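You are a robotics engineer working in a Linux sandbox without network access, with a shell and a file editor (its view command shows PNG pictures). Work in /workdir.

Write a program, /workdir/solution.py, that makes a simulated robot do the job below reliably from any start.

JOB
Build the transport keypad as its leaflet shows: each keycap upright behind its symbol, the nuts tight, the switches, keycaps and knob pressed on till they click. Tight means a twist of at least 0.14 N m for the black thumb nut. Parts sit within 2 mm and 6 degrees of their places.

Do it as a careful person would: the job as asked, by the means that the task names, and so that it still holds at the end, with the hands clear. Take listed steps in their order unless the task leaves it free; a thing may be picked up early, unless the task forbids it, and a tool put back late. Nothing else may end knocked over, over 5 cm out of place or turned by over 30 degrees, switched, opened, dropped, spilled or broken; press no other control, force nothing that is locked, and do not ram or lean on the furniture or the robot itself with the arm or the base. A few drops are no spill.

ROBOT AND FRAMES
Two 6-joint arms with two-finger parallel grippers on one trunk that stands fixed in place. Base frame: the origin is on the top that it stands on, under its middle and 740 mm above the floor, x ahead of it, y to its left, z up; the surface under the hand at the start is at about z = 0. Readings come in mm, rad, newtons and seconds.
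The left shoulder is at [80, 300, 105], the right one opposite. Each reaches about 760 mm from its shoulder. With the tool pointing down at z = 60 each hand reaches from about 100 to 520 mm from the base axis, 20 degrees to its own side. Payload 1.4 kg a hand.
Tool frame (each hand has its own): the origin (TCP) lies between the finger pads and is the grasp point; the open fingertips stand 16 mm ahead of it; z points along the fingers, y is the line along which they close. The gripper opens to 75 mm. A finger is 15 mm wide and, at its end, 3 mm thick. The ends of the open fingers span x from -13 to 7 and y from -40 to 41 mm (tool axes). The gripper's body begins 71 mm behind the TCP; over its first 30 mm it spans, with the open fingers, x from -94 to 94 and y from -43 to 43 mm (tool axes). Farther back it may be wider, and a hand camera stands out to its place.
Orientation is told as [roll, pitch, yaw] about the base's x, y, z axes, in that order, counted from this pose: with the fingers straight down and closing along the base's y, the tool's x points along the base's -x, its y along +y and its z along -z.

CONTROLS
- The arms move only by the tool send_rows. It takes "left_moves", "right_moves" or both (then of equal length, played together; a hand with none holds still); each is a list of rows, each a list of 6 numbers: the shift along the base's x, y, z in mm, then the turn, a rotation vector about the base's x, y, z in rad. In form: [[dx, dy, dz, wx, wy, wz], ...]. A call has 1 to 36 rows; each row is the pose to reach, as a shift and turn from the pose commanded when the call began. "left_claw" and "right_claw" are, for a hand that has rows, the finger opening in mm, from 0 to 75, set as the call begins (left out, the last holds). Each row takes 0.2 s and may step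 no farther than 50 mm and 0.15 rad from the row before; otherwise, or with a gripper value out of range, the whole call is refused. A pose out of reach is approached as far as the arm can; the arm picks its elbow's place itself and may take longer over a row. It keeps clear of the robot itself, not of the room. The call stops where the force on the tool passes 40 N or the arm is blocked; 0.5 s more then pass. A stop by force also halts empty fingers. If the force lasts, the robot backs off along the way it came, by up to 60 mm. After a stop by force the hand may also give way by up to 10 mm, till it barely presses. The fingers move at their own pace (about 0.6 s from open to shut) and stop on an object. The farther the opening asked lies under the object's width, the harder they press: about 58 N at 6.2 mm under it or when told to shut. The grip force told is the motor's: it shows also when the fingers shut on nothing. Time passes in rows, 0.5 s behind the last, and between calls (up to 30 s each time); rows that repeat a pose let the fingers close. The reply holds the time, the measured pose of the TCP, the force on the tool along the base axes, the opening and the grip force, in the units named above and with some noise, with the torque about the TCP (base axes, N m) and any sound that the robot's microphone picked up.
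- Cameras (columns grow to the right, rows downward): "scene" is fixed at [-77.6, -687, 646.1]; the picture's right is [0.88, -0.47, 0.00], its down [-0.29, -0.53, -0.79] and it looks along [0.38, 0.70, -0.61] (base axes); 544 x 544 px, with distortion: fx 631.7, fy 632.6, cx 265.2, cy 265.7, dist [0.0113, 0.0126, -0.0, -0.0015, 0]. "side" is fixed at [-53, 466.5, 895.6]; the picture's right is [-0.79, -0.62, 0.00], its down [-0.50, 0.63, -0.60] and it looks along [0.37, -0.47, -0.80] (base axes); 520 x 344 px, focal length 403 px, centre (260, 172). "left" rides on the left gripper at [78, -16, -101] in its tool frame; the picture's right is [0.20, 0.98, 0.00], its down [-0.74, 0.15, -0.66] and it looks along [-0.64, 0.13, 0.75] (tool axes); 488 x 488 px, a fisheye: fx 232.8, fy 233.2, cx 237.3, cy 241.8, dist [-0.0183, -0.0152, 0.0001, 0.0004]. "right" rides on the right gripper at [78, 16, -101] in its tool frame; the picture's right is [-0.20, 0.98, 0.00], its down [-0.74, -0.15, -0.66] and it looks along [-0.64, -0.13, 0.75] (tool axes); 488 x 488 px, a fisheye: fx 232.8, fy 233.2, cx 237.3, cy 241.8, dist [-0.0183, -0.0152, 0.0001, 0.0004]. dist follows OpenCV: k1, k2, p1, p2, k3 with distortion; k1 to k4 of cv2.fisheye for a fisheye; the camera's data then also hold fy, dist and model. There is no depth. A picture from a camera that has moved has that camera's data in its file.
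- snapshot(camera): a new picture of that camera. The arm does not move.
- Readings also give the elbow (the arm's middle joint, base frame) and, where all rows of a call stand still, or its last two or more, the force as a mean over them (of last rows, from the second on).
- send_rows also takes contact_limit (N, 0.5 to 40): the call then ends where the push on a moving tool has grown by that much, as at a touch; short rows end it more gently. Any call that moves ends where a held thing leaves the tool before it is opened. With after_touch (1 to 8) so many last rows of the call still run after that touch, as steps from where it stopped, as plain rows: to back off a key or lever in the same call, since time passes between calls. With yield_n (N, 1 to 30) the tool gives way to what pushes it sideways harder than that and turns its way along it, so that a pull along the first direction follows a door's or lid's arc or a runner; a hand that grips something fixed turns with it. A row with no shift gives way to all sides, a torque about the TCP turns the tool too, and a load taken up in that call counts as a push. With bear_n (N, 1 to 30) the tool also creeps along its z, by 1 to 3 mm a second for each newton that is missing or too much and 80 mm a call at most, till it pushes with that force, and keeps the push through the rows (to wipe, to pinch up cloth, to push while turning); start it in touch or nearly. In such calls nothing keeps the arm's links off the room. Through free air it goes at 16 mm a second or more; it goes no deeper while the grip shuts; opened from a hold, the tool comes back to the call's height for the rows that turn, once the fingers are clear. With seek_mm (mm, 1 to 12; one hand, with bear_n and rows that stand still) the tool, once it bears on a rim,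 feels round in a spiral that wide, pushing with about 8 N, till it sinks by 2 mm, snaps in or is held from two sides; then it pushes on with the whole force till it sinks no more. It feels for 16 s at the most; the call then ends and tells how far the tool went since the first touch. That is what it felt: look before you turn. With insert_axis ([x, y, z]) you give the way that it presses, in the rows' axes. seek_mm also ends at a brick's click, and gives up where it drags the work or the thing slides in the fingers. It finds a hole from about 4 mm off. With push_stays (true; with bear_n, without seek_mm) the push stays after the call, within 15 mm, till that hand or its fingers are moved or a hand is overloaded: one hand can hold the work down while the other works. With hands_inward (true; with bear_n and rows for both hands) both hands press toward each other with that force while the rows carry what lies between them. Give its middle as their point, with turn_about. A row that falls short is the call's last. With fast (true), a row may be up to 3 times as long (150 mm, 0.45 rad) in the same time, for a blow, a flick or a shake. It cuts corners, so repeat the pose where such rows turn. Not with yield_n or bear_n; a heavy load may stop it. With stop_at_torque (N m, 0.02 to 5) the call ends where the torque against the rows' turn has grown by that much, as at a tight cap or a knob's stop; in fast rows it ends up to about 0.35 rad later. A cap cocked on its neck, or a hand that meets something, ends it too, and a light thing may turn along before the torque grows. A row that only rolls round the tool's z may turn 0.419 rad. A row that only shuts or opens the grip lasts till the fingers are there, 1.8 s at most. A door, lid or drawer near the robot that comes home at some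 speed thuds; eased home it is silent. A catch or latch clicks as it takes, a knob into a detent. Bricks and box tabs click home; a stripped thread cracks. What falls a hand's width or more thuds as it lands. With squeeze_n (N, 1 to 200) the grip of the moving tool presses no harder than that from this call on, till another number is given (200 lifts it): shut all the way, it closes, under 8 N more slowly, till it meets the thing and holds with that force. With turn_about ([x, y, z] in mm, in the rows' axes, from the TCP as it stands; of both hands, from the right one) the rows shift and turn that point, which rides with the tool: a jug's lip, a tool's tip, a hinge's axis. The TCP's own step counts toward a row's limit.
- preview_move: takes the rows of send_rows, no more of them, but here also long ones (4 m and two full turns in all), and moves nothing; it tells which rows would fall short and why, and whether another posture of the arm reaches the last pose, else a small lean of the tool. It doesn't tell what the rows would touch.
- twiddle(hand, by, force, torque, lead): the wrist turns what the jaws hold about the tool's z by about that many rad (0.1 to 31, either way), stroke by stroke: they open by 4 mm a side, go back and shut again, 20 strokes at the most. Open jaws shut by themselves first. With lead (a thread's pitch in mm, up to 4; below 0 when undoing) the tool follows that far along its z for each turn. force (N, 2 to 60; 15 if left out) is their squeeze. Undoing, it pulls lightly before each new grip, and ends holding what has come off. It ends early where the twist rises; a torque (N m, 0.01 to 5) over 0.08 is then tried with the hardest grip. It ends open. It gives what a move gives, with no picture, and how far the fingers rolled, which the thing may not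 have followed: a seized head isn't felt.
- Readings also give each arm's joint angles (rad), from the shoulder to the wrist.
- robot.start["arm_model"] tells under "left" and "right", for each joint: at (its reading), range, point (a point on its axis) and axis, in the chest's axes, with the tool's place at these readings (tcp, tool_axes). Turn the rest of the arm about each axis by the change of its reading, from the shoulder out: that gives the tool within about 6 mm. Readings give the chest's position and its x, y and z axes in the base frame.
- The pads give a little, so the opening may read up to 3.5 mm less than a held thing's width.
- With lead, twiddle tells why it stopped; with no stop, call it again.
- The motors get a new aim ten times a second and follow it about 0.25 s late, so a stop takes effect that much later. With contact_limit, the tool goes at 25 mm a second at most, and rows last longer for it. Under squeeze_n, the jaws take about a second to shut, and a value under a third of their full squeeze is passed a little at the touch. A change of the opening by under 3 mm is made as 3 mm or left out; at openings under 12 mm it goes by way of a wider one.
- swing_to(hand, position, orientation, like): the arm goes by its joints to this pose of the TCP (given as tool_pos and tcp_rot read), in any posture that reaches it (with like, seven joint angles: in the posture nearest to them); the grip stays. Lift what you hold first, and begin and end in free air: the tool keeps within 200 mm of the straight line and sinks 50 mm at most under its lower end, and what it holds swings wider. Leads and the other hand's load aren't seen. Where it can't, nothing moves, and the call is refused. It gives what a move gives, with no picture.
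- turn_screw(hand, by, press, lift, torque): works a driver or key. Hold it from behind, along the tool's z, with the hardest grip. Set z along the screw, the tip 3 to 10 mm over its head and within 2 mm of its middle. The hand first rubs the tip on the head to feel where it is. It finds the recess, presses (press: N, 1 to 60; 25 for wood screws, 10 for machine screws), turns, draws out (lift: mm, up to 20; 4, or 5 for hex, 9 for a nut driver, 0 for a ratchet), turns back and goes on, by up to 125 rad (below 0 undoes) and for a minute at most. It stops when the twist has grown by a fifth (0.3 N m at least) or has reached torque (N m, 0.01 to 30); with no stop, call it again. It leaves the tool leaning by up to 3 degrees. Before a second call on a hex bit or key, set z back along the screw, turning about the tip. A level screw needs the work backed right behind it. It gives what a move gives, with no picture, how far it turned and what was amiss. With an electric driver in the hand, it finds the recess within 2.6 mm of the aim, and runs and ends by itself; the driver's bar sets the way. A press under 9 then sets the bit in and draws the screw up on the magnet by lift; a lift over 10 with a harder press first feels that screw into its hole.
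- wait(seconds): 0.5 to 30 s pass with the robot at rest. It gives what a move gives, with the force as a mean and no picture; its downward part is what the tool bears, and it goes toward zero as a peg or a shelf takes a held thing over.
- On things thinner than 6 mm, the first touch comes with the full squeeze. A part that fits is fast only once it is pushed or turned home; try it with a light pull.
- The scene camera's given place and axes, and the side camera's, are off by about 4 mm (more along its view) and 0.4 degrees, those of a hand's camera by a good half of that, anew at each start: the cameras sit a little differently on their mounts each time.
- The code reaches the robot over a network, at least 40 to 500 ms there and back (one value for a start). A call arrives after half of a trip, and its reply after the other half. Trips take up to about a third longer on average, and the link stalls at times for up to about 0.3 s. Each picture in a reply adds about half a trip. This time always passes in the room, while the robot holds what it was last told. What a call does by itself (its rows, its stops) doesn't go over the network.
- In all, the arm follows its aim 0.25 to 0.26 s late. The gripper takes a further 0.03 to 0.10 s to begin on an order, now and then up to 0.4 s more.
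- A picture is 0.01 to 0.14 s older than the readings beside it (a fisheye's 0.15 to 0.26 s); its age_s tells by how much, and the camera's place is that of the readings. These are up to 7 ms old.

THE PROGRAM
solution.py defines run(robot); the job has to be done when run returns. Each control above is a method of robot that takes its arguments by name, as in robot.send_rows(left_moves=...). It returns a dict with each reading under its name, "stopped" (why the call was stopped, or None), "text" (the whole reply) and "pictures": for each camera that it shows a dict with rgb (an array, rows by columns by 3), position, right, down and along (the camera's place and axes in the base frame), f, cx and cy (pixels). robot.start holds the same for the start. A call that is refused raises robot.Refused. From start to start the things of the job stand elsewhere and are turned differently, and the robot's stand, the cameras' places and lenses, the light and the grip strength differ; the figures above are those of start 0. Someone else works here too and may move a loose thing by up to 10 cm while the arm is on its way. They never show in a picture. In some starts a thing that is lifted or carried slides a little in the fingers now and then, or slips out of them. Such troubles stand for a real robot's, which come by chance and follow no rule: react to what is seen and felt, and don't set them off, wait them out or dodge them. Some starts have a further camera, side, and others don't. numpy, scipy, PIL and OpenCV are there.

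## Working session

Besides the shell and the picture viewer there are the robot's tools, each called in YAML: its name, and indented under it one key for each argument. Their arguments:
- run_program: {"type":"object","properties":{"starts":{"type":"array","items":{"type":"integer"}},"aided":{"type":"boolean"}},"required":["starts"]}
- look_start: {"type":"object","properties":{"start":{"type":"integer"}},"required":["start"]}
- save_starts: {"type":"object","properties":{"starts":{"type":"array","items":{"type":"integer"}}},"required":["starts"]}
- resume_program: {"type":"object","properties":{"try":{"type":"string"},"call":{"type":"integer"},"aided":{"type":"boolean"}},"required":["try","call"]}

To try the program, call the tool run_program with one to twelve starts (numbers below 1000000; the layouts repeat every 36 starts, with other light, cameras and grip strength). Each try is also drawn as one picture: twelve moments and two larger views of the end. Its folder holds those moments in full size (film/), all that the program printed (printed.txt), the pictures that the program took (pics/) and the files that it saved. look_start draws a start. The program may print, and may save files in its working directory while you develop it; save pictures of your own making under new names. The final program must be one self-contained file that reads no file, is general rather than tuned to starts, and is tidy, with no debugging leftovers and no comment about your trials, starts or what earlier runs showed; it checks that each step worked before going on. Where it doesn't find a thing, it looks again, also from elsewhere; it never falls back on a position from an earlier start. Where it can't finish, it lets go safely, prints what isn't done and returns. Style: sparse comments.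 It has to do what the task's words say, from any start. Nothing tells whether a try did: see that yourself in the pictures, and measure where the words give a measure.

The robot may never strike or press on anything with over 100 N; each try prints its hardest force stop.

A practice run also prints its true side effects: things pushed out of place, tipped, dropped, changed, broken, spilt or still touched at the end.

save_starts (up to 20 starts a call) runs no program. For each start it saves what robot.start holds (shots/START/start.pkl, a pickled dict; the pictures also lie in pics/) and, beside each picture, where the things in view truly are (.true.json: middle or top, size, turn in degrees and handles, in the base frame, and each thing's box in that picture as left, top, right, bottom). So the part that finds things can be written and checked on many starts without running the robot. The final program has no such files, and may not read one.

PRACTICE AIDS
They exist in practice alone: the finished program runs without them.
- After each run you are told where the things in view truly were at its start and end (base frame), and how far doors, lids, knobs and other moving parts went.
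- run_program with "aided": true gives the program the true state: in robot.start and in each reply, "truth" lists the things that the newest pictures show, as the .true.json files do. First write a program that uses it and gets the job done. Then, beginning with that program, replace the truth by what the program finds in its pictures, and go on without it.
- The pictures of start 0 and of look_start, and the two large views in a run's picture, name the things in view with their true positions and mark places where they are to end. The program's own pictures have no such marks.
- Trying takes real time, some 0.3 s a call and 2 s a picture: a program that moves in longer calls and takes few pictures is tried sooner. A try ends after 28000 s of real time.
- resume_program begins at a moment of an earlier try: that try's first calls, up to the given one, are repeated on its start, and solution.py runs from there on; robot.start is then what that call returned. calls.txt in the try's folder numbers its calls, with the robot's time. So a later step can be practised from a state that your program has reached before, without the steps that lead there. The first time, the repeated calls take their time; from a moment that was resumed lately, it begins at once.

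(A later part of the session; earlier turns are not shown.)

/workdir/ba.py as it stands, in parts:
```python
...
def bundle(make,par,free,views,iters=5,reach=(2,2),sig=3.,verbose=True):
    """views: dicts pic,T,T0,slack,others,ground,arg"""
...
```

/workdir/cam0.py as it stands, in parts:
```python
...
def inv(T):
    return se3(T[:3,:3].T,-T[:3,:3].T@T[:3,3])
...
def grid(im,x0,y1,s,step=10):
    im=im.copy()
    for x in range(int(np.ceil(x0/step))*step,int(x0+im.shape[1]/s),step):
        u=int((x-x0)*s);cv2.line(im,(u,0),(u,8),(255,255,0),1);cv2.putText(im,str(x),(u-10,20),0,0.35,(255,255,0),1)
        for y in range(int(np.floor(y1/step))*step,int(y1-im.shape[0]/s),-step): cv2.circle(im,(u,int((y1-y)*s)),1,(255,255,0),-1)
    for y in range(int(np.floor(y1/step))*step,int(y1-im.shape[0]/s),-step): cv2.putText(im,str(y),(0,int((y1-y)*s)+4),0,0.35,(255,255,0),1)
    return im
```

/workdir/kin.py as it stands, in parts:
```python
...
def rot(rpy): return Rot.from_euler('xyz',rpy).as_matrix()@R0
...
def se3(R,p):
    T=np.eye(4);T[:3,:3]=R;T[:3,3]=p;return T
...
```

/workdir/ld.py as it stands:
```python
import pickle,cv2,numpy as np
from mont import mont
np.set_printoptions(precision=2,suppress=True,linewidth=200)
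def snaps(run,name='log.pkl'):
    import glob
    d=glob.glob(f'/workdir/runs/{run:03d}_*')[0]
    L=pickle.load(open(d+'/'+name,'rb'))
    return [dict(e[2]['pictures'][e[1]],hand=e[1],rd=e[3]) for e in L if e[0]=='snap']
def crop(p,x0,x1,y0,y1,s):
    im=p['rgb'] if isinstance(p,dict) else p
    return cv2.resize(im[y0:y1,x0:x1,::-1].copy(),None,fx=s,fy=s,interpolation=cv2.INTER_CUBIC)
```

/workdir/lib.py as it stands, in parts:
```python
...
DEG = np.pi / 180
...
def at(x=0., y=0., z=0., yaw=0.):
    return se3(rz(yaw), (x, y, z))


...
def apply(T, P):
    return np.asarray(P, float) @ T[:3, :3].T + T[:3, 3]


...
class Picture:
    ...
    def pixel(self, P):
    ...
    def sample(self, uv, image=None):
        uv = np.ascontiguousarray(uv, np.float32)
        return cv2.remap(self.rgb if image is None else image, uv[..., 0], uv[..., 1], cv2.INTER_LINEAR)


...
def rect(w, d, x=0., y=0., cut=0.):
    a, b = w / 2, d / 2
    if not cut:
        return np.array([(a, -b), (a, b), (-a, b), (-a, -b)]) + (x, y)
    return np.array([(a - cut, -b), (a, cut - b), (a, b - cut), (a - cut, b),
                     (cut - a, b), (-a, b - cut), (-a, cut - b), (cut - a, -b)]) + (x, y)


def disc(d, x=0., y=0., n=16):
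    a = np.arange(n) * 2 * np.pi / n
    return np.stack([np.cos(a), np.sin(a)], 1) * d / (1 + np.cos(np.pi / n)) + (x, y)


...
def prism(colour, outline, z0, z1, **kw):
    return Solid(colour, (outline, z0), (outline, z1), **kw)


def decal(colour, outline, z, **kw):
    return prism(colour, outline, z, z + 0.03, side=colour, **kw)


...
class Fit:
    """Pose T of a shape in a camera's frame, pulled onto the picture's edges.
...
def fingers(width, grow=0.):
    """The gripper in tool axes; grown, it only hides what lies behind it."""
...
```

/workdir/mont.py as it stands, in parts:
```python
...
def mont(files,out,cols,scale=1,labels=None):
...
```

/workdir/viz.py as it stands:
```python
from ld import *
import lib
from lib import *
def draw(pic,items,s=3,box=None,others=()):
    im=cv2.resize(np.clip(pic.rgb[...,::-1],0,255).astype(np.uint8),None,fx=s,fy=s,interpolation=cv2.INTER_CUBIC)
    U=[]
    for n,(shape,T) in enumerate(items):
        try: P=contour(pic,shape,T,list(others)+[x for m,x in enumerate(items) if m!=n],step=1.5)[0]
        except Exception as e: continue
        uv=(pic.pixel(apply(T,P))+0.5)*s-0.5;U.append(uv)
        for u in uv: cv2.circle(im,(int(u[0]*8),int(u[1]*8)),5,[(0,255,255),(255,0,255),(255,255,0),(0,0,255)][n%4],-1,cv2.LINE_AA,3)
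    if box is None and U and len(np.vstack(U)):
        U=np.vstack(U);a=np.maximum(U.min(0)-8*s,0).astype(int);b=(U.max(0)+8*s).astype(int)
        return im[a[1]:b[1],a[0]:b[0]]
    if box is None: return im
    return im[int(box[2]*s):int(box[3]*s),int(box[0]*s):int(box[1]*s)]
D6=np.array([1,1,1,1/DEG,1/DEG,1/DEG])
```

View /workdir/v/a.png

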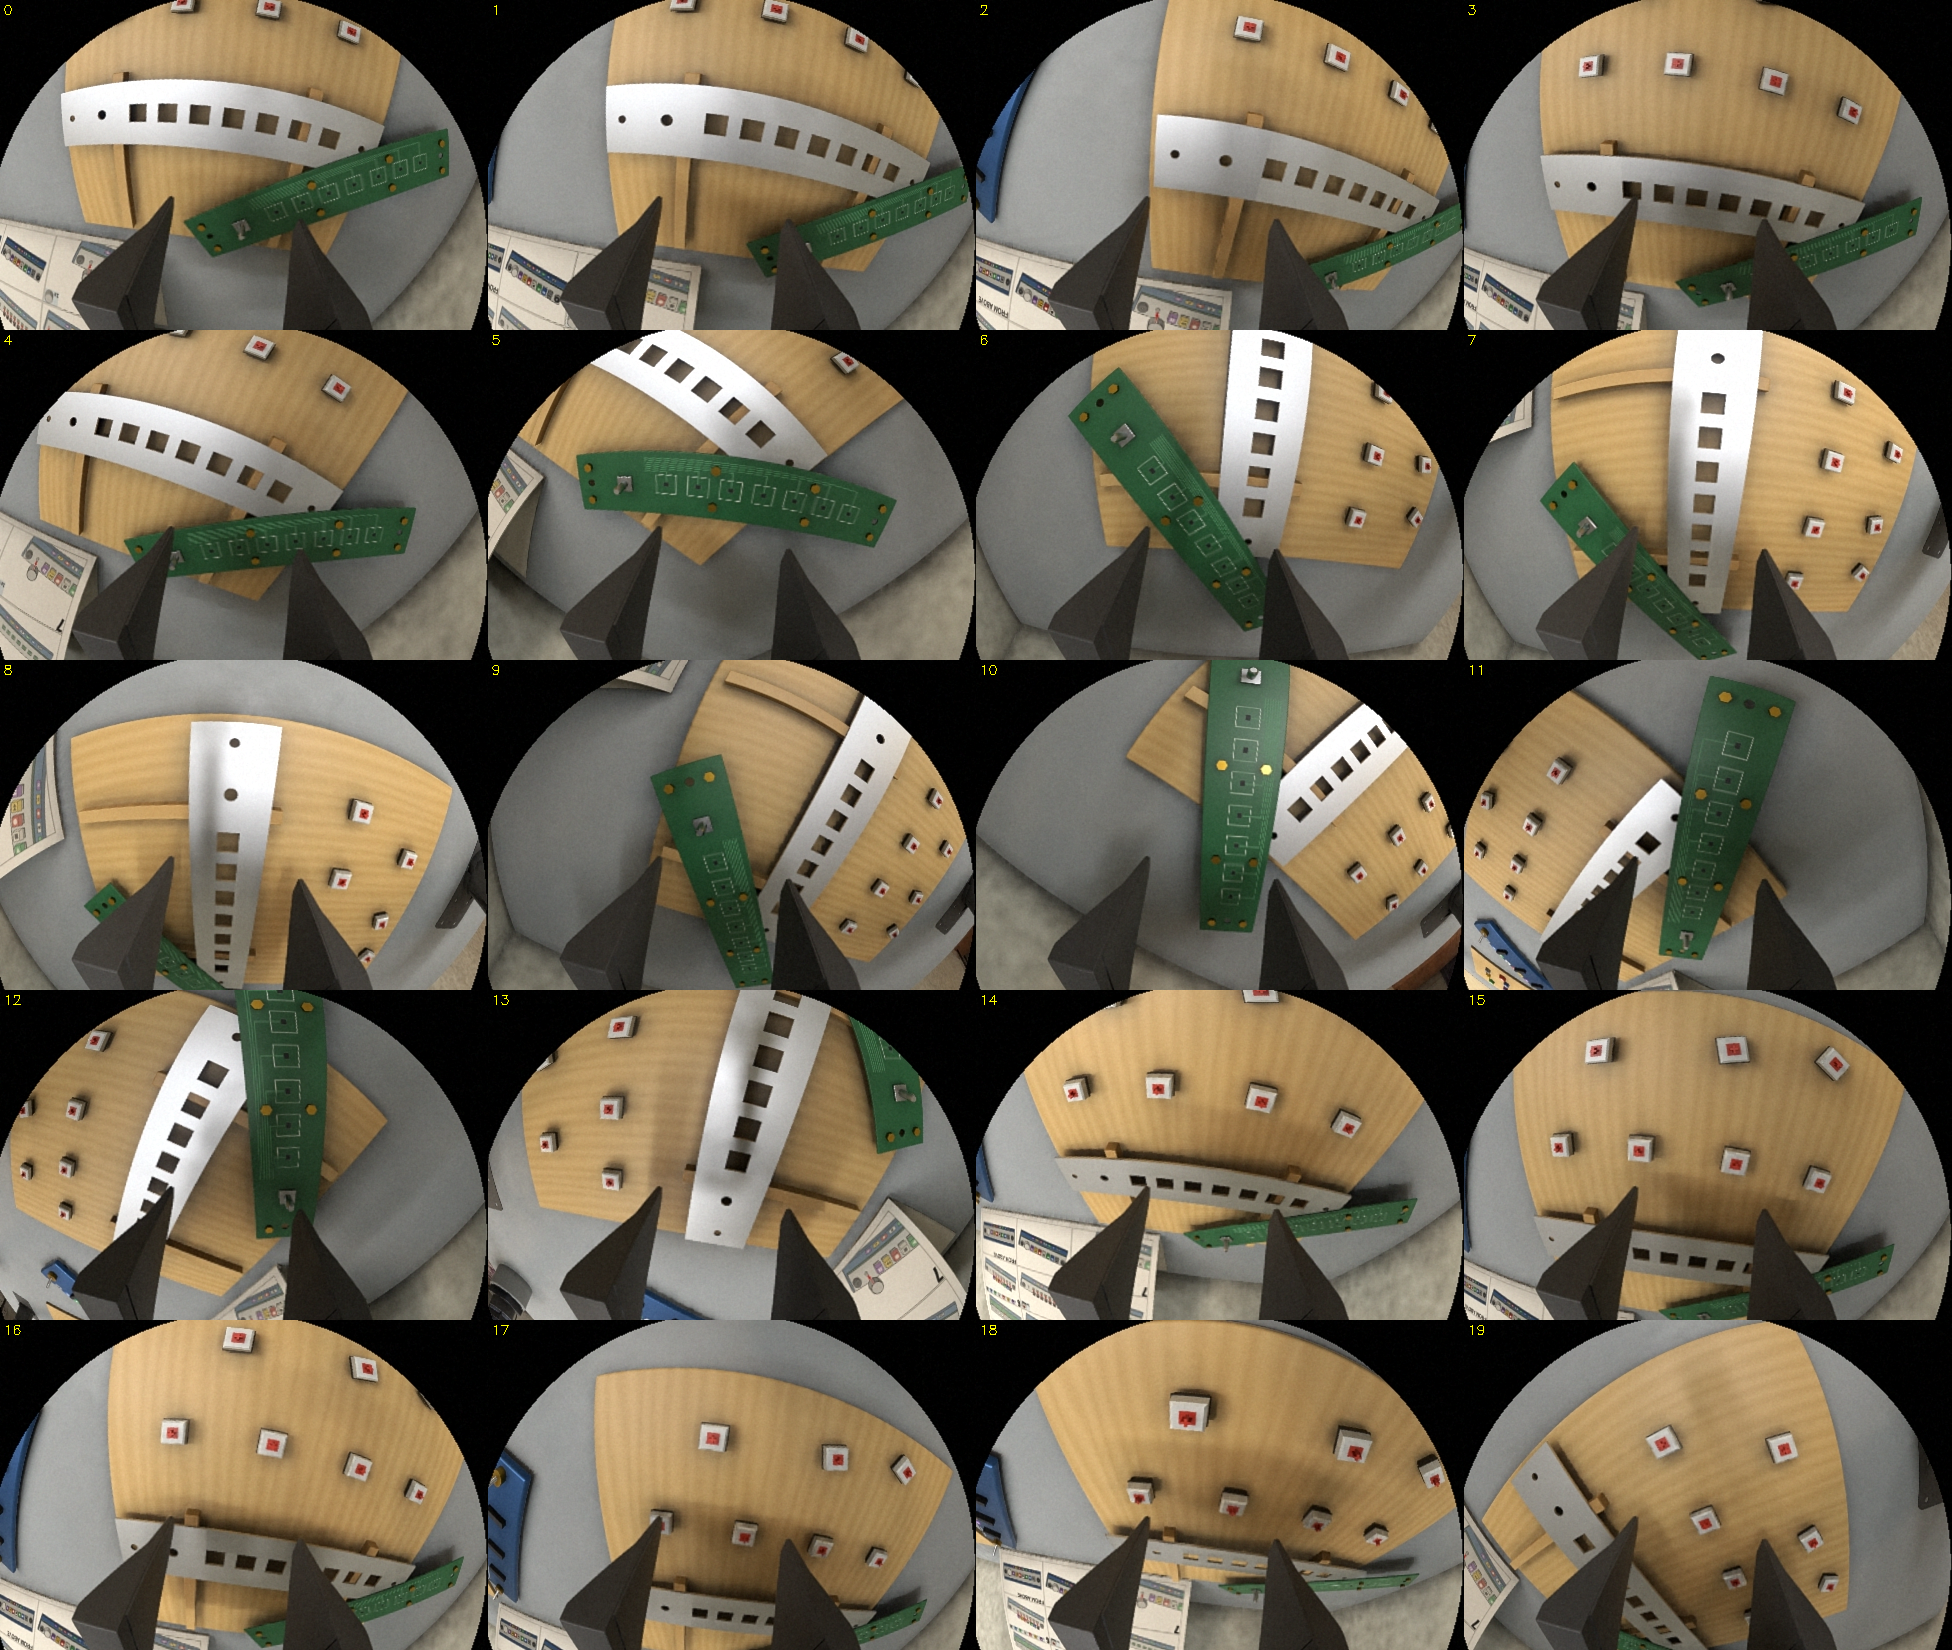

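```bash
cd /workdir; cat > t5.py <<'E'
from viz import *
from cam0 import grid
import kin
S=snaps(6)
def flat(p,T,xs,ys,z):
    X,Y=np.meshgrid(xs,ys);return np.clip(p.sample(p.pixel(apply(T,np.stack([X,Y,0*X+z],-1)))),0,255).astype(np.uint8)[...,::-1]
def setup(i,h='left'):
    p=Picture(S[i]);d=S[i]['rd'];T=se3(kin.rot(d[h+'_tcp_rot']),d[h+'_tool_pos']);G=inv(p.T)@T
    G=Fit(p,fingers(d[h+'_width']),G,[2,2,2,.003,.003,.003],ground=(150,130,100),reach=(8,4,2)).T
    return p,G,[(fingers(d[h+'_width'],1.5),G)]
def search(p,shape,T0,oth,ground,sl=[15,15,10,.06,.06,.06]):
    best=None
    for dx in(-10,0,10):
        for dy in (-10,0,10):
            f=Fit(p,shape,inv(p.T)@at(dx,dy)@T0,sl,oth,ground,(12,8,4,2))
            if best is None or f.count>best.count: best=f
    return best
if __name__=='__main__':
    out=[]
    for i,sh,T0 in((5,[prism((40,95,50),rect(256,50),-1.6,0)],at(413,473,21,-54*DEG)),(0,[prism((200,200,205),rect(256,50),-1.5,0)],at(374,368,20,-89*DEG))):
        p,G,oth=setup(i);f=search(p,sh,T0,oth,(160,130,100));print(f.score)
        out.append(grid(flat(p,f.T,np.arange(-135,135,1/6),np.arange(32,-32,-1/6),0),-135,32,6))
    out.append(np.hstack([crop(S[18],185,240,65,120,7),crop(S[18],230,285,155,210,7),crop(S[17],200,255,90,145,7),crop(S[12],260,315,180,235,7)]))
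    mont(out,'v/a.png',1)
E
python3 t5.py
```

```text
0.9091214296051071
0.8914518087474603
```

View /workdir/v/a.png

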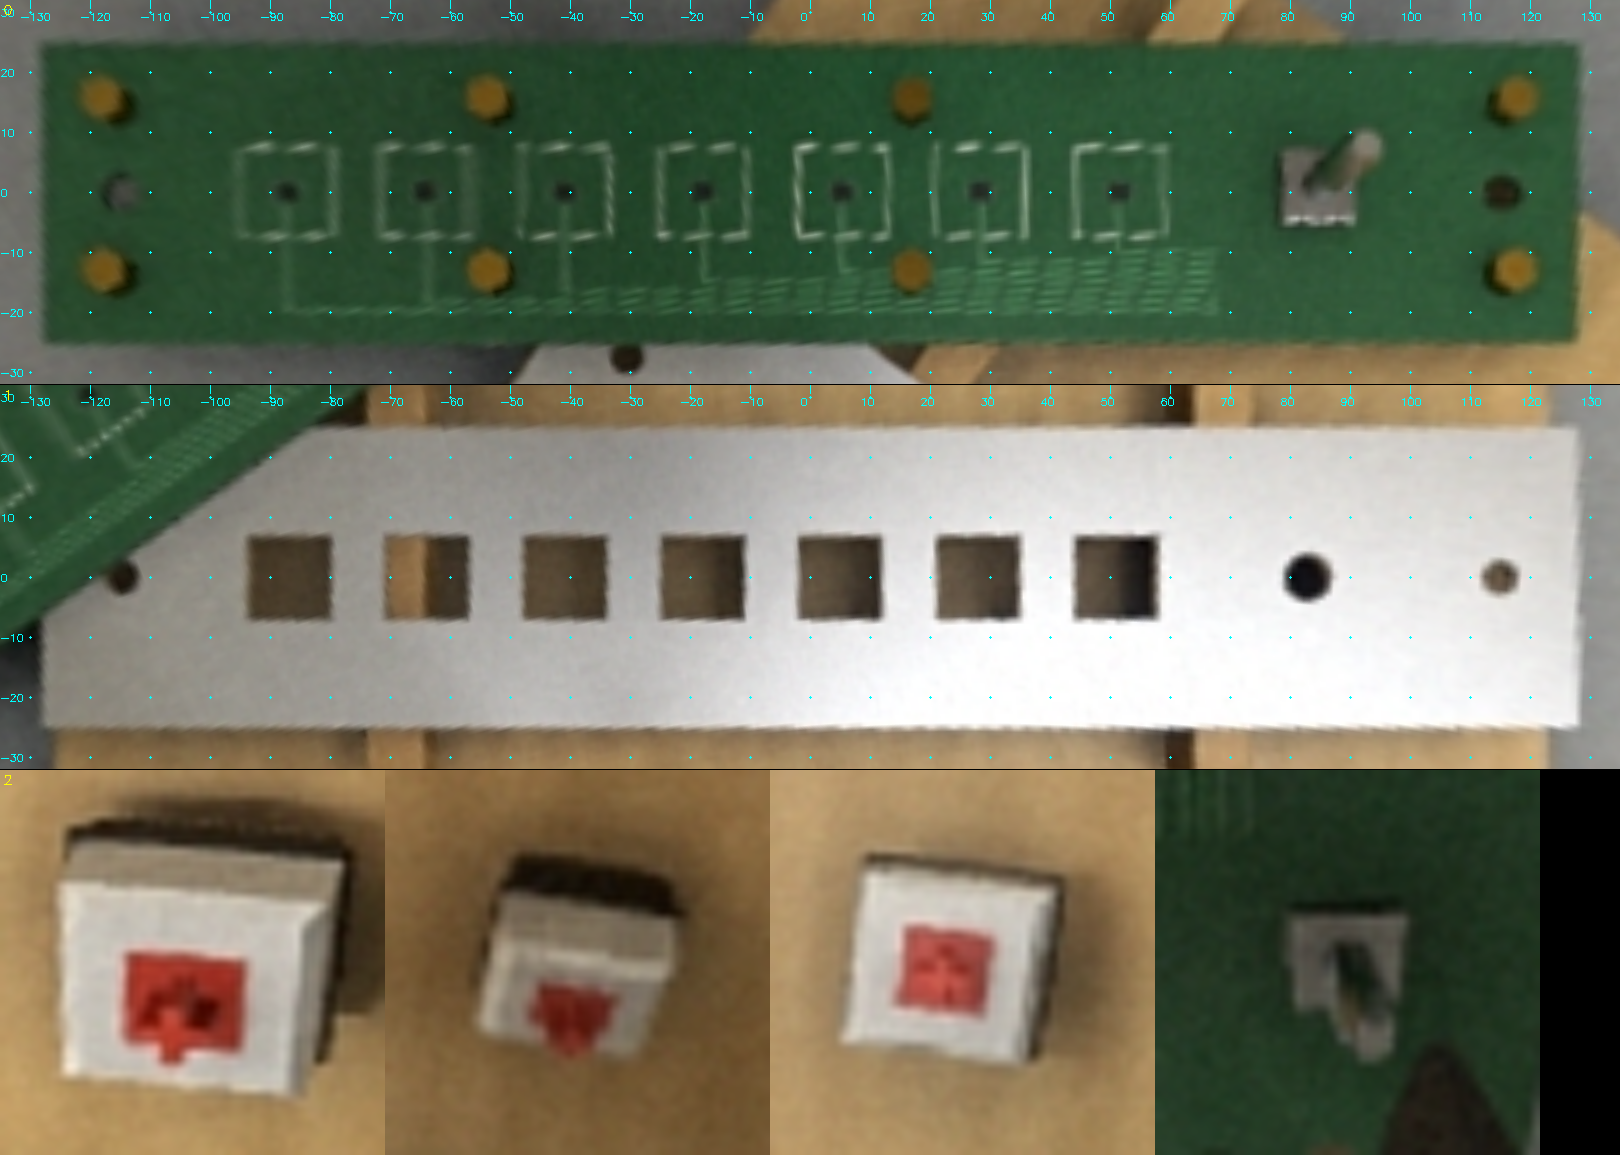

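```bash
cd /workdir; cat > t6.py <<'E'
from ba import *
from t5 import S,setup,search
def plate(p,a=None):
    s=[prism((200,200,205),rect(p['L'],p['W']),-1.5,0)]
    D=(70,55,35)
    for i in range(7): s.append(decal(D,rect(p['kw'],p['kd'],p['k0']+i*p['kp']),0))
    s+=[decal(D,disc(p['hd'],p['h1']),0),decal(D,disc(p['hd'],115),0),decal(D,disc(p['ed'],p['ex']),0)]
    return s
def board(p,a=None):
    s=[prism((40,90,50),rect(p['L'],p['W']),-1.6,0)]
    for k in('s1','s2','s3','s4'):
        for sg in(1,-1): s.append(prism((120,85,25),disc(p['sd'],p[k],sg*p['sy'],8),0,p['sh'],side=(22,24,10),crease=True))
    s+=[decal(ANY,disc(p['hd'],p['h1']),0),decal(ANY,disc(p['hd'],115),0)]
    s.append(prism((120,115,110),rect(p['ew'],p['ew'],p['ex']),0,p['eh'],side=(20,30,20),crease=True))
    s.append(prism(ANY,disc(p['td'],p['ex'],0,8),p['eh'],p['th'],weight=0.3))
    for i in range(7): s.append(decal((25,35,28),disc(p['kw'],p['k0']+i*p['kp'],0,8),0))
    return s
pp=dict(L=256,W=50,kw=14,kd=14,k0=-87,kp=23,hd=5.5,h1=-115,ed=8,ex=83)
pb=dict(L=256,W=50,s1=-115,s2=-52.5,s3=16.5,s4=115,sy=14,sd=6.5,sh=3.5,hd=6,h1=-115,ew=12,ex=83,eh=3,td=6,th=17,kw=3.5,k0=-87,kp=23)
if __name__=='__main__':
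  vp=[];vb=[];sl=np.array([15,15,10,.06,.06,.06])
  for i in range(14):
    p,G,oth=setup(i)
    fb=search(p,board(pb),at(413,473,21,-54*DEG),oth,(160,130,100))
    fp=search(p,plate(pp),at(374,368,20,-89*DEG),oth+[(board(pb),fb.T)],(160,120,70))
    print(i,'%.2f %.2f'%(fb.score,fp.score),end=' | ')
    if fp.score>0.5: vp.append(dict(pic=p,T=fp.T,slack=sl,others=oth+[(board(pb),fb.T)],ground=(160,120,70)))
    if fb.score>0.5: vb.append(dict(pic=p,T=fb.T,slack=sl,others=oth,ground=(160,130,100)))
  print()
  bundle(plate,pp,[k for k in pp if k!='h1'],vp,iters=4,verbose=False)
  bundle(board,pb,[k for k in pb if k!='h1'],vb,iters=6,verbose=False)
  mont([draw(v['pic'],[(board(pb),v['T'])],3,others=v['others']) for v in [vb[5],vb[4]]]+[draw(v['pic'],[(plate(pp),v['T'])],3,others=v['others']) for v in [vp[0],vp[3]]],'v/a.png',2)
E
python3 t6.py
```

```text
0 0.84 0.99 | 1 0.81 0.98 | 2 0.73 0.97 | 3 0.76 0.74 | 4 0.83 0.98 | 5 0.89 0.99 | 6 0.89 0.98 | 7 0.78 0.93 | 8 0.85 0.91 | 9 0.86 0.78 | 10 0.74 0.98 | 11 0.87 0.98 | 12 0.87 0.87 | 13 0.66 0.98 | 
L=256.19(0.16), W=50.13(0.04), kw=14.00(0.03), kd=14.03(0.03), k0=-87.01(0.08), kp=22.99(0.02), hd=5.55(0.09), ed=7.80(0.09), ex=82.90(0.10)
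L=255.77(0.21), W=49.86(0.06), s1=-114.98(0.13), s2=-52.57(0.12), s3=16.46(0.11), s4=115.00(0.11), sy=14.01(0.03), sd=6.49(0.04), sh=3.48(0.06), hd=6.10(0.13), ew=12.02(0.08), ex=83.03(0.11), eh=2.77(0.11), td=5.76(0.21), th=15.85(0.40), kw=3.19(0.07), k0=-87.24(0.15), kp=23.05(0.03)
```

View /workdir/v/a.png

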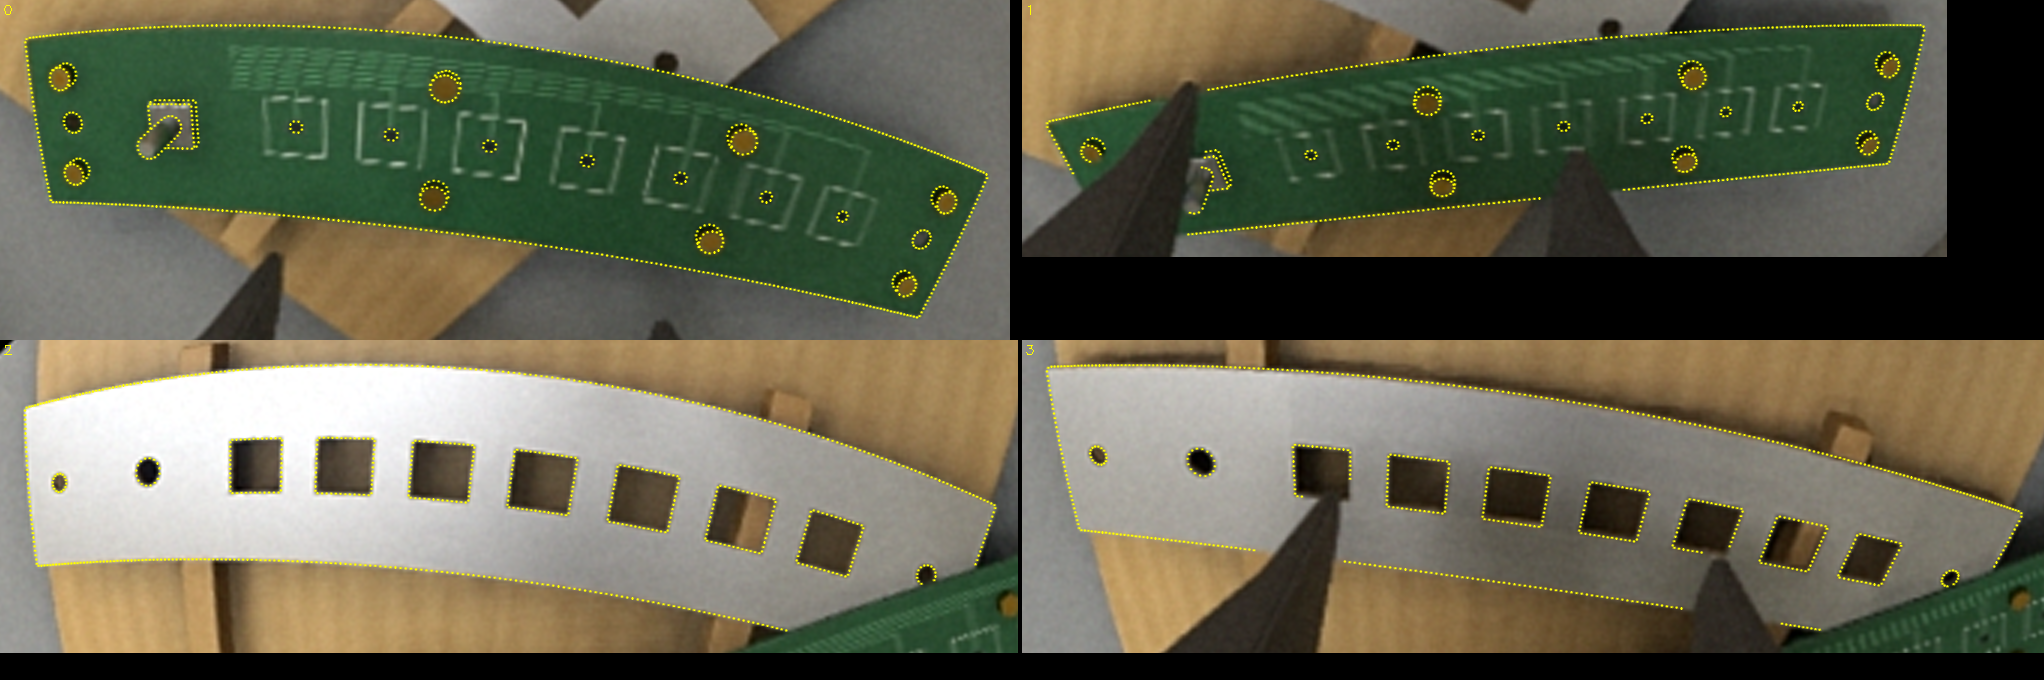

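```bash
cd /workdir && ls -la && ls src runs && cat build.py && cat src/a_geo.py
```

```text
total 172
drwxr-xr-x  9 agent agent  4096 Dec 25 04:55 .
drwxr-xr-x 22 root  root   4096 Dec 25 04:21 ..
drwxr-xr-x  2 agent agent  4096 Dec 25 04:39 __pycache__
-rw-r--r--  1 agent agent  1698 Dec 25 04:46 ba.py
-rw-r--r--  1 agent agent   131 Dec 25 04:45 build.py
-rw-r--r--  1 agent agent  2379 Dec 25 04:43 cam0.py
-rw-r--r--  1 agent agent  1820 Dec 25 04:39 dev.py
-rw-r--r--  1 agent agent  1496 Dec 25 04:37 k0.py
-rw-r--r--  1 agent agent  2284 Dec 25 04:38 kin.py
-rw-r--r--  1 agent agent   505 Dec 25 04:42 ld.py
-rw-r--r--  1 agent agent 12198 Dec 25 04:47 lib.py
-rw-r--r--  1 agent agent   866 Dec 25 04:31 mont.py
drwxr-xr-x  2 agent agent  4096 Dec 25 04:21 pics
drwxr-xr-x  6 agent agent  4096 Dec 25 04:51 runs
drwxr-xr-x 38 agent agent  4096 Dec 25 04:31 shots
-rw-r--r--  1 agent agent  1230 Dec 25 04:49 solution.py
drwxr-xr-x  2 agent agent  4096 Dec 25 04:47 src
drwxr-xr-x  3 agent agent  4096 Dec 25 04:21 start0
-rw-r--r--  1 agent agent  1307 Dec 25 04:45 t1.py
-rw-r--r--  1 agent agent  1857 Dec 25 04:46 t2.py
-rw-r--r--  1 agent agent 54833 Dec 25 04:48 t3.pkl
-rw-r--r--  1 agent agent  2118 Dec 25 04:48 t3.py
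-rw-r--r--  1 agent agent  1379 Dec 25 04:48 t4.py
-rw-r--r--  1 agent agent  1296 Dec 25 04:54 t5.py
-rw-r--r--  1 agent agent  2002 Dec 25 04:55 t6.py
drwxr-xr-x  2 agent agent  4096 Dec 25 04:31 v
-rw-r--r--  1 agent agent   907 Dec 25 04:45 viz.py
runs:
002_start1
004_start0
005_start0
006_start14

src:
a_geo.py
c_cam.py
d_parts.py
import glob,sys
src=''.join(open(f).read() for f in sorted(glob.glob('/workdir/src/*.py')))
open('/workdir/lib.py','w').write(src)
"""Builds the transport keypad: circuit board, switch plate, nuts, switches, keycaps, knob."""
import cv2
import numpy as np
from scipy import ndimage
from scipy.spatial.transform import Rotation

# ---------------------------------------------------------------- geometry

DOWN = np.diag([-1., 1., -1.])
DEG = np.pi / 180


def rx(a):
    c, s = np.cos(a), np.sin(a)
    return np.array([[1, 0, 0], [0, c, -s], [0, s, c]])


def ry(a):
    c, s = np.cos(a), np.sin(a)
    return np.array([[c, 0, s], [0, 1, 0], [-s, 0, c]])


def rz(a):
    c, s = np.cos(a), np.sin(a)
    return np.array([[c, -s, 0], [s, c, 0], [0, 0, 1]])


def se3(R, p):
    T = np.eye(4)
    T[:3, :3], T[:3, 3] = R, p
    return T


def at(x=0., y=0., z=0., yaw=0.):
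    return se3(rz(yaw), (x, y, z))


def inv(T):
    return se3(T[:3, :3].T, -T[:3, :3].T @ T[:3, 3])


def apply(T, P):
    return np.asarray(P, float) @ T[:3, :3].T + T[:3, 3]


def turn(w):
    return Rotation.from_rotvec(np.array(w, float)).as_matrix()


def rotvec(R):
    return Rotation.from_matrix(R).as_rotvec()


def twist(v):
    return se3(turn(v[3:6]), v[:3])


def untwist(T):
    return np.r_[T[:3, 3], rotvec(T[:3, :3])]


def yaw_of(T):
    return np.arctan2(T[1, 0], T[0, 0])


def tilt_of(T):
    return np.arccos(np.clip(abs(T[2, 2]), 0, 1))


def wrap(a, period=2 * np.pi):
    return (a + period / 2) % period - period / 2


def norm(v):
    return np.linalg.norm(v, axis=-1)


def unit(v):
    return v / (norm(v)[..., None] + 1e-12)
```

```bash
cd /workdir && cat src/c_cam.py && cat src/d_parts.py
```

```text
# ---------------------------------------------------------------- cameras and shapes

class Picture:
    def __init__(self, data):
        self.rgb = np.asarray(data['rgb'])[..., :3].astype(np.float32)
        self.f = np.array([data['f'], data.get('fy', data['f'])])
        self.c = np.array([data['cx'], data['cy']])
        self.model, self.k = data.get('model'), data.get('dist')
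        u, _, vt = np.linalg.svd(np.array([data['right'], data['down'], data['along']]).T)
        self.T = se3(u @ vt, data['position'])

    def pixel(self, P):
        P = np.asarray(P, float)
        if self.model == 'fisheye':
            r = np.hypot(P[..., 0], P[..., 1]) + 1e-9
            t = np.arctan2(r, P[..., 2])
            return P[..., :2] * (t * self.bulge(t) / r)[..., None] * self.f + self.c
        m = P[..., :2] / np.maximum(P[..., 2:], 1e-3)
        if self.model:
            k1, k2, p1, p2, k3 = self.k
            x, y = m[..., 0], m[..., 1]
            s = np.minimum(x * x + y * y, 2)
            g = 1 + s * (k1 + s * (k2 + s * k3))
            m = np.stack([x * g + 2 * p1 * x * y + p2 * (s + 2 * x * x),
                          y * g + p1 * (s + 2 * y * y) + 2 * p2 * x * y], -1)
        return m * self.f + self.c

    def bulge(self, t):
        s, k = np.minimum(t * t, 2.5), self.k
        return 1 + s * (k[0] + s * (k[1] + s * (k[2] + s * k[3])))

    def ray(self, uv):
        m = (np.asarray(uv, float) - self.c) / self.f
        if self.model != 'fisheye':
            v = np.concatenate([m, np.ones_like(m[..., :1])], -1)
            for _ in range(3):
                v[..., :2] += (uv - self.pixel(v)) / self.f
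            return unit(v)
        t = d = norm(m) + 1e-9
        for _ in range(6):
            t = d / self.bulge(t)
        return np.concatenate([m * (np.sin(t) / d)[..., None], np.cos(t)[..., None]], -1)

    def inside(self, uv, margin=3):
        h, w = self.rgb.shape[:2]
        ok = (uv > margin).all(-1) & (uv < np.array([w, h]) - 1 - margin).all(-1)
        if self.model == 'fisheye':
            ok &= norm(uv - self.c) < RIM - margin
        return ok

    def sample(self, uv, image=None):
        uv = np.ascontiguousarray(uv, np.float32)
        return cv2.remap(self.rgb if image is None else image, uv[..., 0], uv[..., 1], cv2.INTER_LINEAR)


RIM = 244
ANY = (np.nan,) * 3
HIDDEN = (-1., -1., -1.)


def rect(w, d, x=0., y=0., cut=0.):
    a, b = w / 2, d / 2
    if not cut:
        return np.array([(a, -b), (a, b), (-a, b), (-a, -b)]) + (x, y)
    return np.array([(a - cut, -b), (a, cut - b), (a, b - cut), (a - cut, b),
                     (cut - a, b), (-a, b - cut), (-a, cut - b), (cut - a, -b)]) + (x, y)


def disc(d, x=0., y=0., n=16):
    a = np.arange(n) * 2 * np.pi / n
    return np.stack([np.cos(a), np.sin(a)], 1) * d / (1 + np.cos(np.pi / n)) + (x, y)


class Solid:
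    """A convex body through stacked outlines [(outline, z), ...]."""

    def __init__(self, colour, *rings, side=None, crease=False, weight=1.):
        V = np.array([np.c_[o, np.broadcast_to(z, len(o))] for o, z in rings], float)
        m, n = V.shape[:2]
        nxt, i = np.roll(V, -1, 1), np.arange(n)
        N = unit(np.cross(nxt[:-1] + nxt[1:] - V[:-1] - V[1:], V[1:] + nxt[1:] - V[:-1] - nxt[:-1])).reshape(-1, 3)
        self.N = np.vstack([N, (0, 0, -1), (0, 0, 1)])
        self.d = (self.N @ V.reshape(-1, 3).T).max(1)
        band = [np.full(n, len(N))] + [k * n + i for k in range(m - 1)] + [np.full(n, len(N) + 1)]
        self.A = np.vstack([V.reshape(-1, 3), V[:-1].reshape(-1, 3)])
        self.B = np.vstack([nxt.reshape(-1, 3), V[1:].reshape(-1, 3)])
        self.F = np.vstack([np.c_[band[k], band[k + 1]] for k in range(m)]
                           + [np.c_[np.roll(b, 1), b] for b in band[1:-1]])
        self.crease = crease & (self.F[:, 1] == len(N) + 1)
        up = np.clip(self.N[:, 2:], 0, 1)
        self.colours = np.array(colour) * (1 if colour is HIDDEN else 0.5 + 0.5 * up) * np.ones_like(up)
        if side is not None:
            self.colours[:-1] = side
        self.centre = V.reshape(-1, 3).mean(0)
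        self.radius = norm(V - self.centre).max() + 1e-3
        self.weight = weight


def prism(colour, outline, z0, z1, **kw):
    return Solid(colour, (outline, z0), (outline, z1), **kw)


def decal(colour, outline, z, **kw):
    return prism(colour, outline, z, z + 0.03, side=colour, **kw)


def cast(scene, rays, ground=ANY):
    """Distance, colour and scene index of what each camera ray meets first."""
    far = np.full(len(rays), np.inf)
    colour = np.tile(np.array(ground, float), (len(rays), 1))
    owner = np.full(len(rays), -1)
    for index, (shape, T) in enumerate(scene):
        eye, D = inv(T)[:3, 3], rays @ T[:3, :3]
        for s in shape:
            c = s.centre - eye
            k = np.nonzero(c @ c - np.maximum(D @ c, 0) ** 2 < s.radius ** 2)[0]
            if not len(k):
                continue
            slope = D[k] @ s.N.T
            t = (s.d - s.N @ eye) / np.where(abs(slope) < 1e-9, 1e-9, slope)
            enter = np.where(slope <= -1e-9, t, -np.inf)
            face, t0 = enter.argmax(1), enter.max(1)
            hit = (t0 <= np.where(slope > -1e-9, t, np.inf).min(1)) & (t0 > 0) & (t0 < far[k])
            k = k[hit]
            far[k], colour[k], owner[k] = t0[hit], s.colours[face[hit]], index
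    return far, colour, owner


def contour(pic, shape, T, others=(), ground=ANY, step=2.5):
    """Visible edge points of a shape: place, picture normal, expected colour step, weight."""
    eye = inv(T)[:3, 3]
    A, B, W, ids = [], [], [], []
    for n, s in enumerate(shape):
        front = (s.N @ eye > s.d)[s.F]
        k = np.nonzero((front[:, 0] != front[:, 1]) | (s.crease & front[:, 1]))[0] if s.weight else []
        A.append(s.A[k]), B.append(s.B[k]), W.append(np.full(len(k), s.weight)), ids.append(np.c_[[n] * len(k), k])
    A, B, W, ids = np.vstack(A), np.vstack(B), np.concatenate(W), np.vstack(ids)
    length = np.minimum(norm(pic.pixel(apply(T, A)) - pic.pixel(apply(T, B))), 500)
    count = np.where(length > 0.7, np.maximum(np.round(length / step), 1), 0).astype(int)
    e = np.repeat(np.arange(len(A)), count)
    t = (np.arange(len(e)) - np.repeat(np.cumsum(count) - count, count) + 0.5) / count[e]
    P = A[e] + (B - A)[e] * t[:, None]
    Pc = apply(T, P)
    uv = pic.pixel(Pc)
    along = unit(pic.pixel(apply(T, P + 0.1 * unit(B - A)[e])) - uv)
    normal = along[:, ::-1] * (1, -1)
    k = np.nonzero(pic.inside(uv) & (Pc[:, 2] > 0))[0]
    rays = np.vstack([unit(Pc[k]), pic.ray(uv[k] + 0.8 * normal[k]), pic.ray(uv[k] - 0.8 * normal[k])])
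    far, colour, _ = cast([(shape, T), *others], rays, ground)
    colour = colour.reshape(3, -1, 3)
    jump = colour[1] - colour[2]
    seen = (far[:len(k)] > norm(Pc[k]) - 0.5) & ~(colour[1:, :, 0] < 0).any(0) & ~(norm(jump) < 14)
    k = k[seen]
    weight = (W * np.minimum(length / np.maximum(count, 1) / step, 1))[e]
    pic.ids = np.c_[ids[e], t][k]
    return P[k], normal[k], jump[seen], weight[k]


def find_edges(pic, uv, normal, jump, reach):
    """Offset along each normal to the best matching edge, and that edge's strength."""
    s = np.arange(-reach - 1.5, reach + 1.51, 0.5)
    line = uv[:, None] + normal[:, None] * s[:, None]
    along = (normal[:, ::-1] * (1, -1))[:, None]
    profile = (pic.sample(line) + pic.sample(line + 0.8 * along) + pic.sample(line - 0.8 * along)) / 3
    level = profile.mean((1, 2))[:, None] + 30
    g = profile[:, 4:] - profile[:, :-4] + 0.6 * (profile[:, 3:-1] - profile[:, 1:-3])
    s = s[2:-2]
    known = ~np.isnan(jump[:, 0])
    g = np.where(known[:, None], np.einsum('nsc,nc->ns', g, unit(np.nan_to_num(jump))), norm(g)) / level
    peak = (g[:, 1:-1] >= g[:, :-2]) & (g[:, 1:-1] > g[:, 2:]) & pic.inside(line[:, 3:-3], 2)
    merit = np.where(peak, np.sqrt(np.clip(g[:, 1:-1], 0, 1)) * np.exp(-0.7 * (s[1:-1] / reach) ** 2), 0)
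    j, i = merit.argmax(1) + 1, np.arange(len(uv))
    a, b, c = g[i, j - 1], g[i, j], g[i, j + 1]
    offset = s[j] + 0.25 * np.clip((a - c) / np.minimum(a - 2 * b + c, -1e-6), -1, 1)
    return offset, np.where(merit.max(1) > 0, b, 0)


class Fit:
    """Pose T of a shape in a camera's frame, pulled onto the picture's edges.

    slack is the prior spread of the pose about its first guess, in the shape's axes, as six sigmas or a covariance."""

    def __init__(self, pic, shape, T, slack, others=(), ground=ANY, reach=(6, 3, 2)):
        slack = np.asarray(slack, float)
        prior = np.diag(1 / slack ** 2) if slack.ndim == 1 else np.linalg.inv(slack)
        self.T, self.score, self.count, self.info = T, 0., 0., np.zeros((6, 6))
        for r in reach:
            P, normal, jump, w = contour(pic, shape, self.T, others, ground)
            if len(P) < 6:
                self.score = self.count = 0.
                return
            uv = pic.pixel(apply(self.T, P))
            offset, strength = find_edges(pic, uv, normal, jump, r)
            goal = (uv * normal).sum(1) + offset
            trust = w * np.clip((strength - 0.06) / 0.25, 0, 1)
            for scale in np.geomspace(r, max(r / 4, 0.5), 4):
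                Pc = apply(self.T, P)
                uv = pic.pixel(Pc)
                miss = goal - (uv * normal).sum(1)
                G = np.stack([((pic.pixel(Pc + 0.01 * a) - uv) * normal).sum(1) / 0.01 for a in self.T[:3, :3].T], 1)
                J = np.c_[G, np.cross(P, G)]
                k = trust / (1 + (miss / scale) ** 2) ** 2 / 0.6 ** 2
                self.info = J.T @ (J * k[:, None])
                move = np.linalg.solve(self.info + prior, J.T @ (k * miss) - prior @ untwist(inv(T) @ self.T))
                self.T = self.T @ twist(move)
        self.count = (trust * np.exp(-0.5 * (miss / 0.8) ** 2)).sum()
        self.score = self.count / w.sum()
        self.detail = P, normal, goal, trust, miss, pic.ids


# ---------------------------------------------------------------- the parts

BLACK, TABLE, WOOD = (32, 30, 28), (125, 115, 105), (190, 140, 80)


def fingers(width, grow=0.):
    """The gripper in tool axes; grown, it only hides what lies behind it."""
    colour = HIDDEN if grow else (45, 40, 36)
    shape = [prism(HIDDEN, rect(110, 200, -41), -120, -51, weight=0)]
    for side in (1, -1):
        rings = []
        for x0, x1, y0, y1, z in ((-5.3, 6.6, -0.35, 2.35, 14.1), (-28.3, 6.7, 0.3, 6.9, -12.4), (-62, 7.2, 3, 24.6, -56.4)):
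            o = rect(x1 - x0 + 2 * grow, y1 - y0 + 2 * grow, (x0 + x1) / 2, (y0 + y1 + width) / 2)
            rings.append((o if side > 0 else (o * (1, -1))[::-1], z + grow))
        shape += [Solid(colour, rings[1], rings[0]), Solid(colour, rings[2], rings[1])]
    return shape
```

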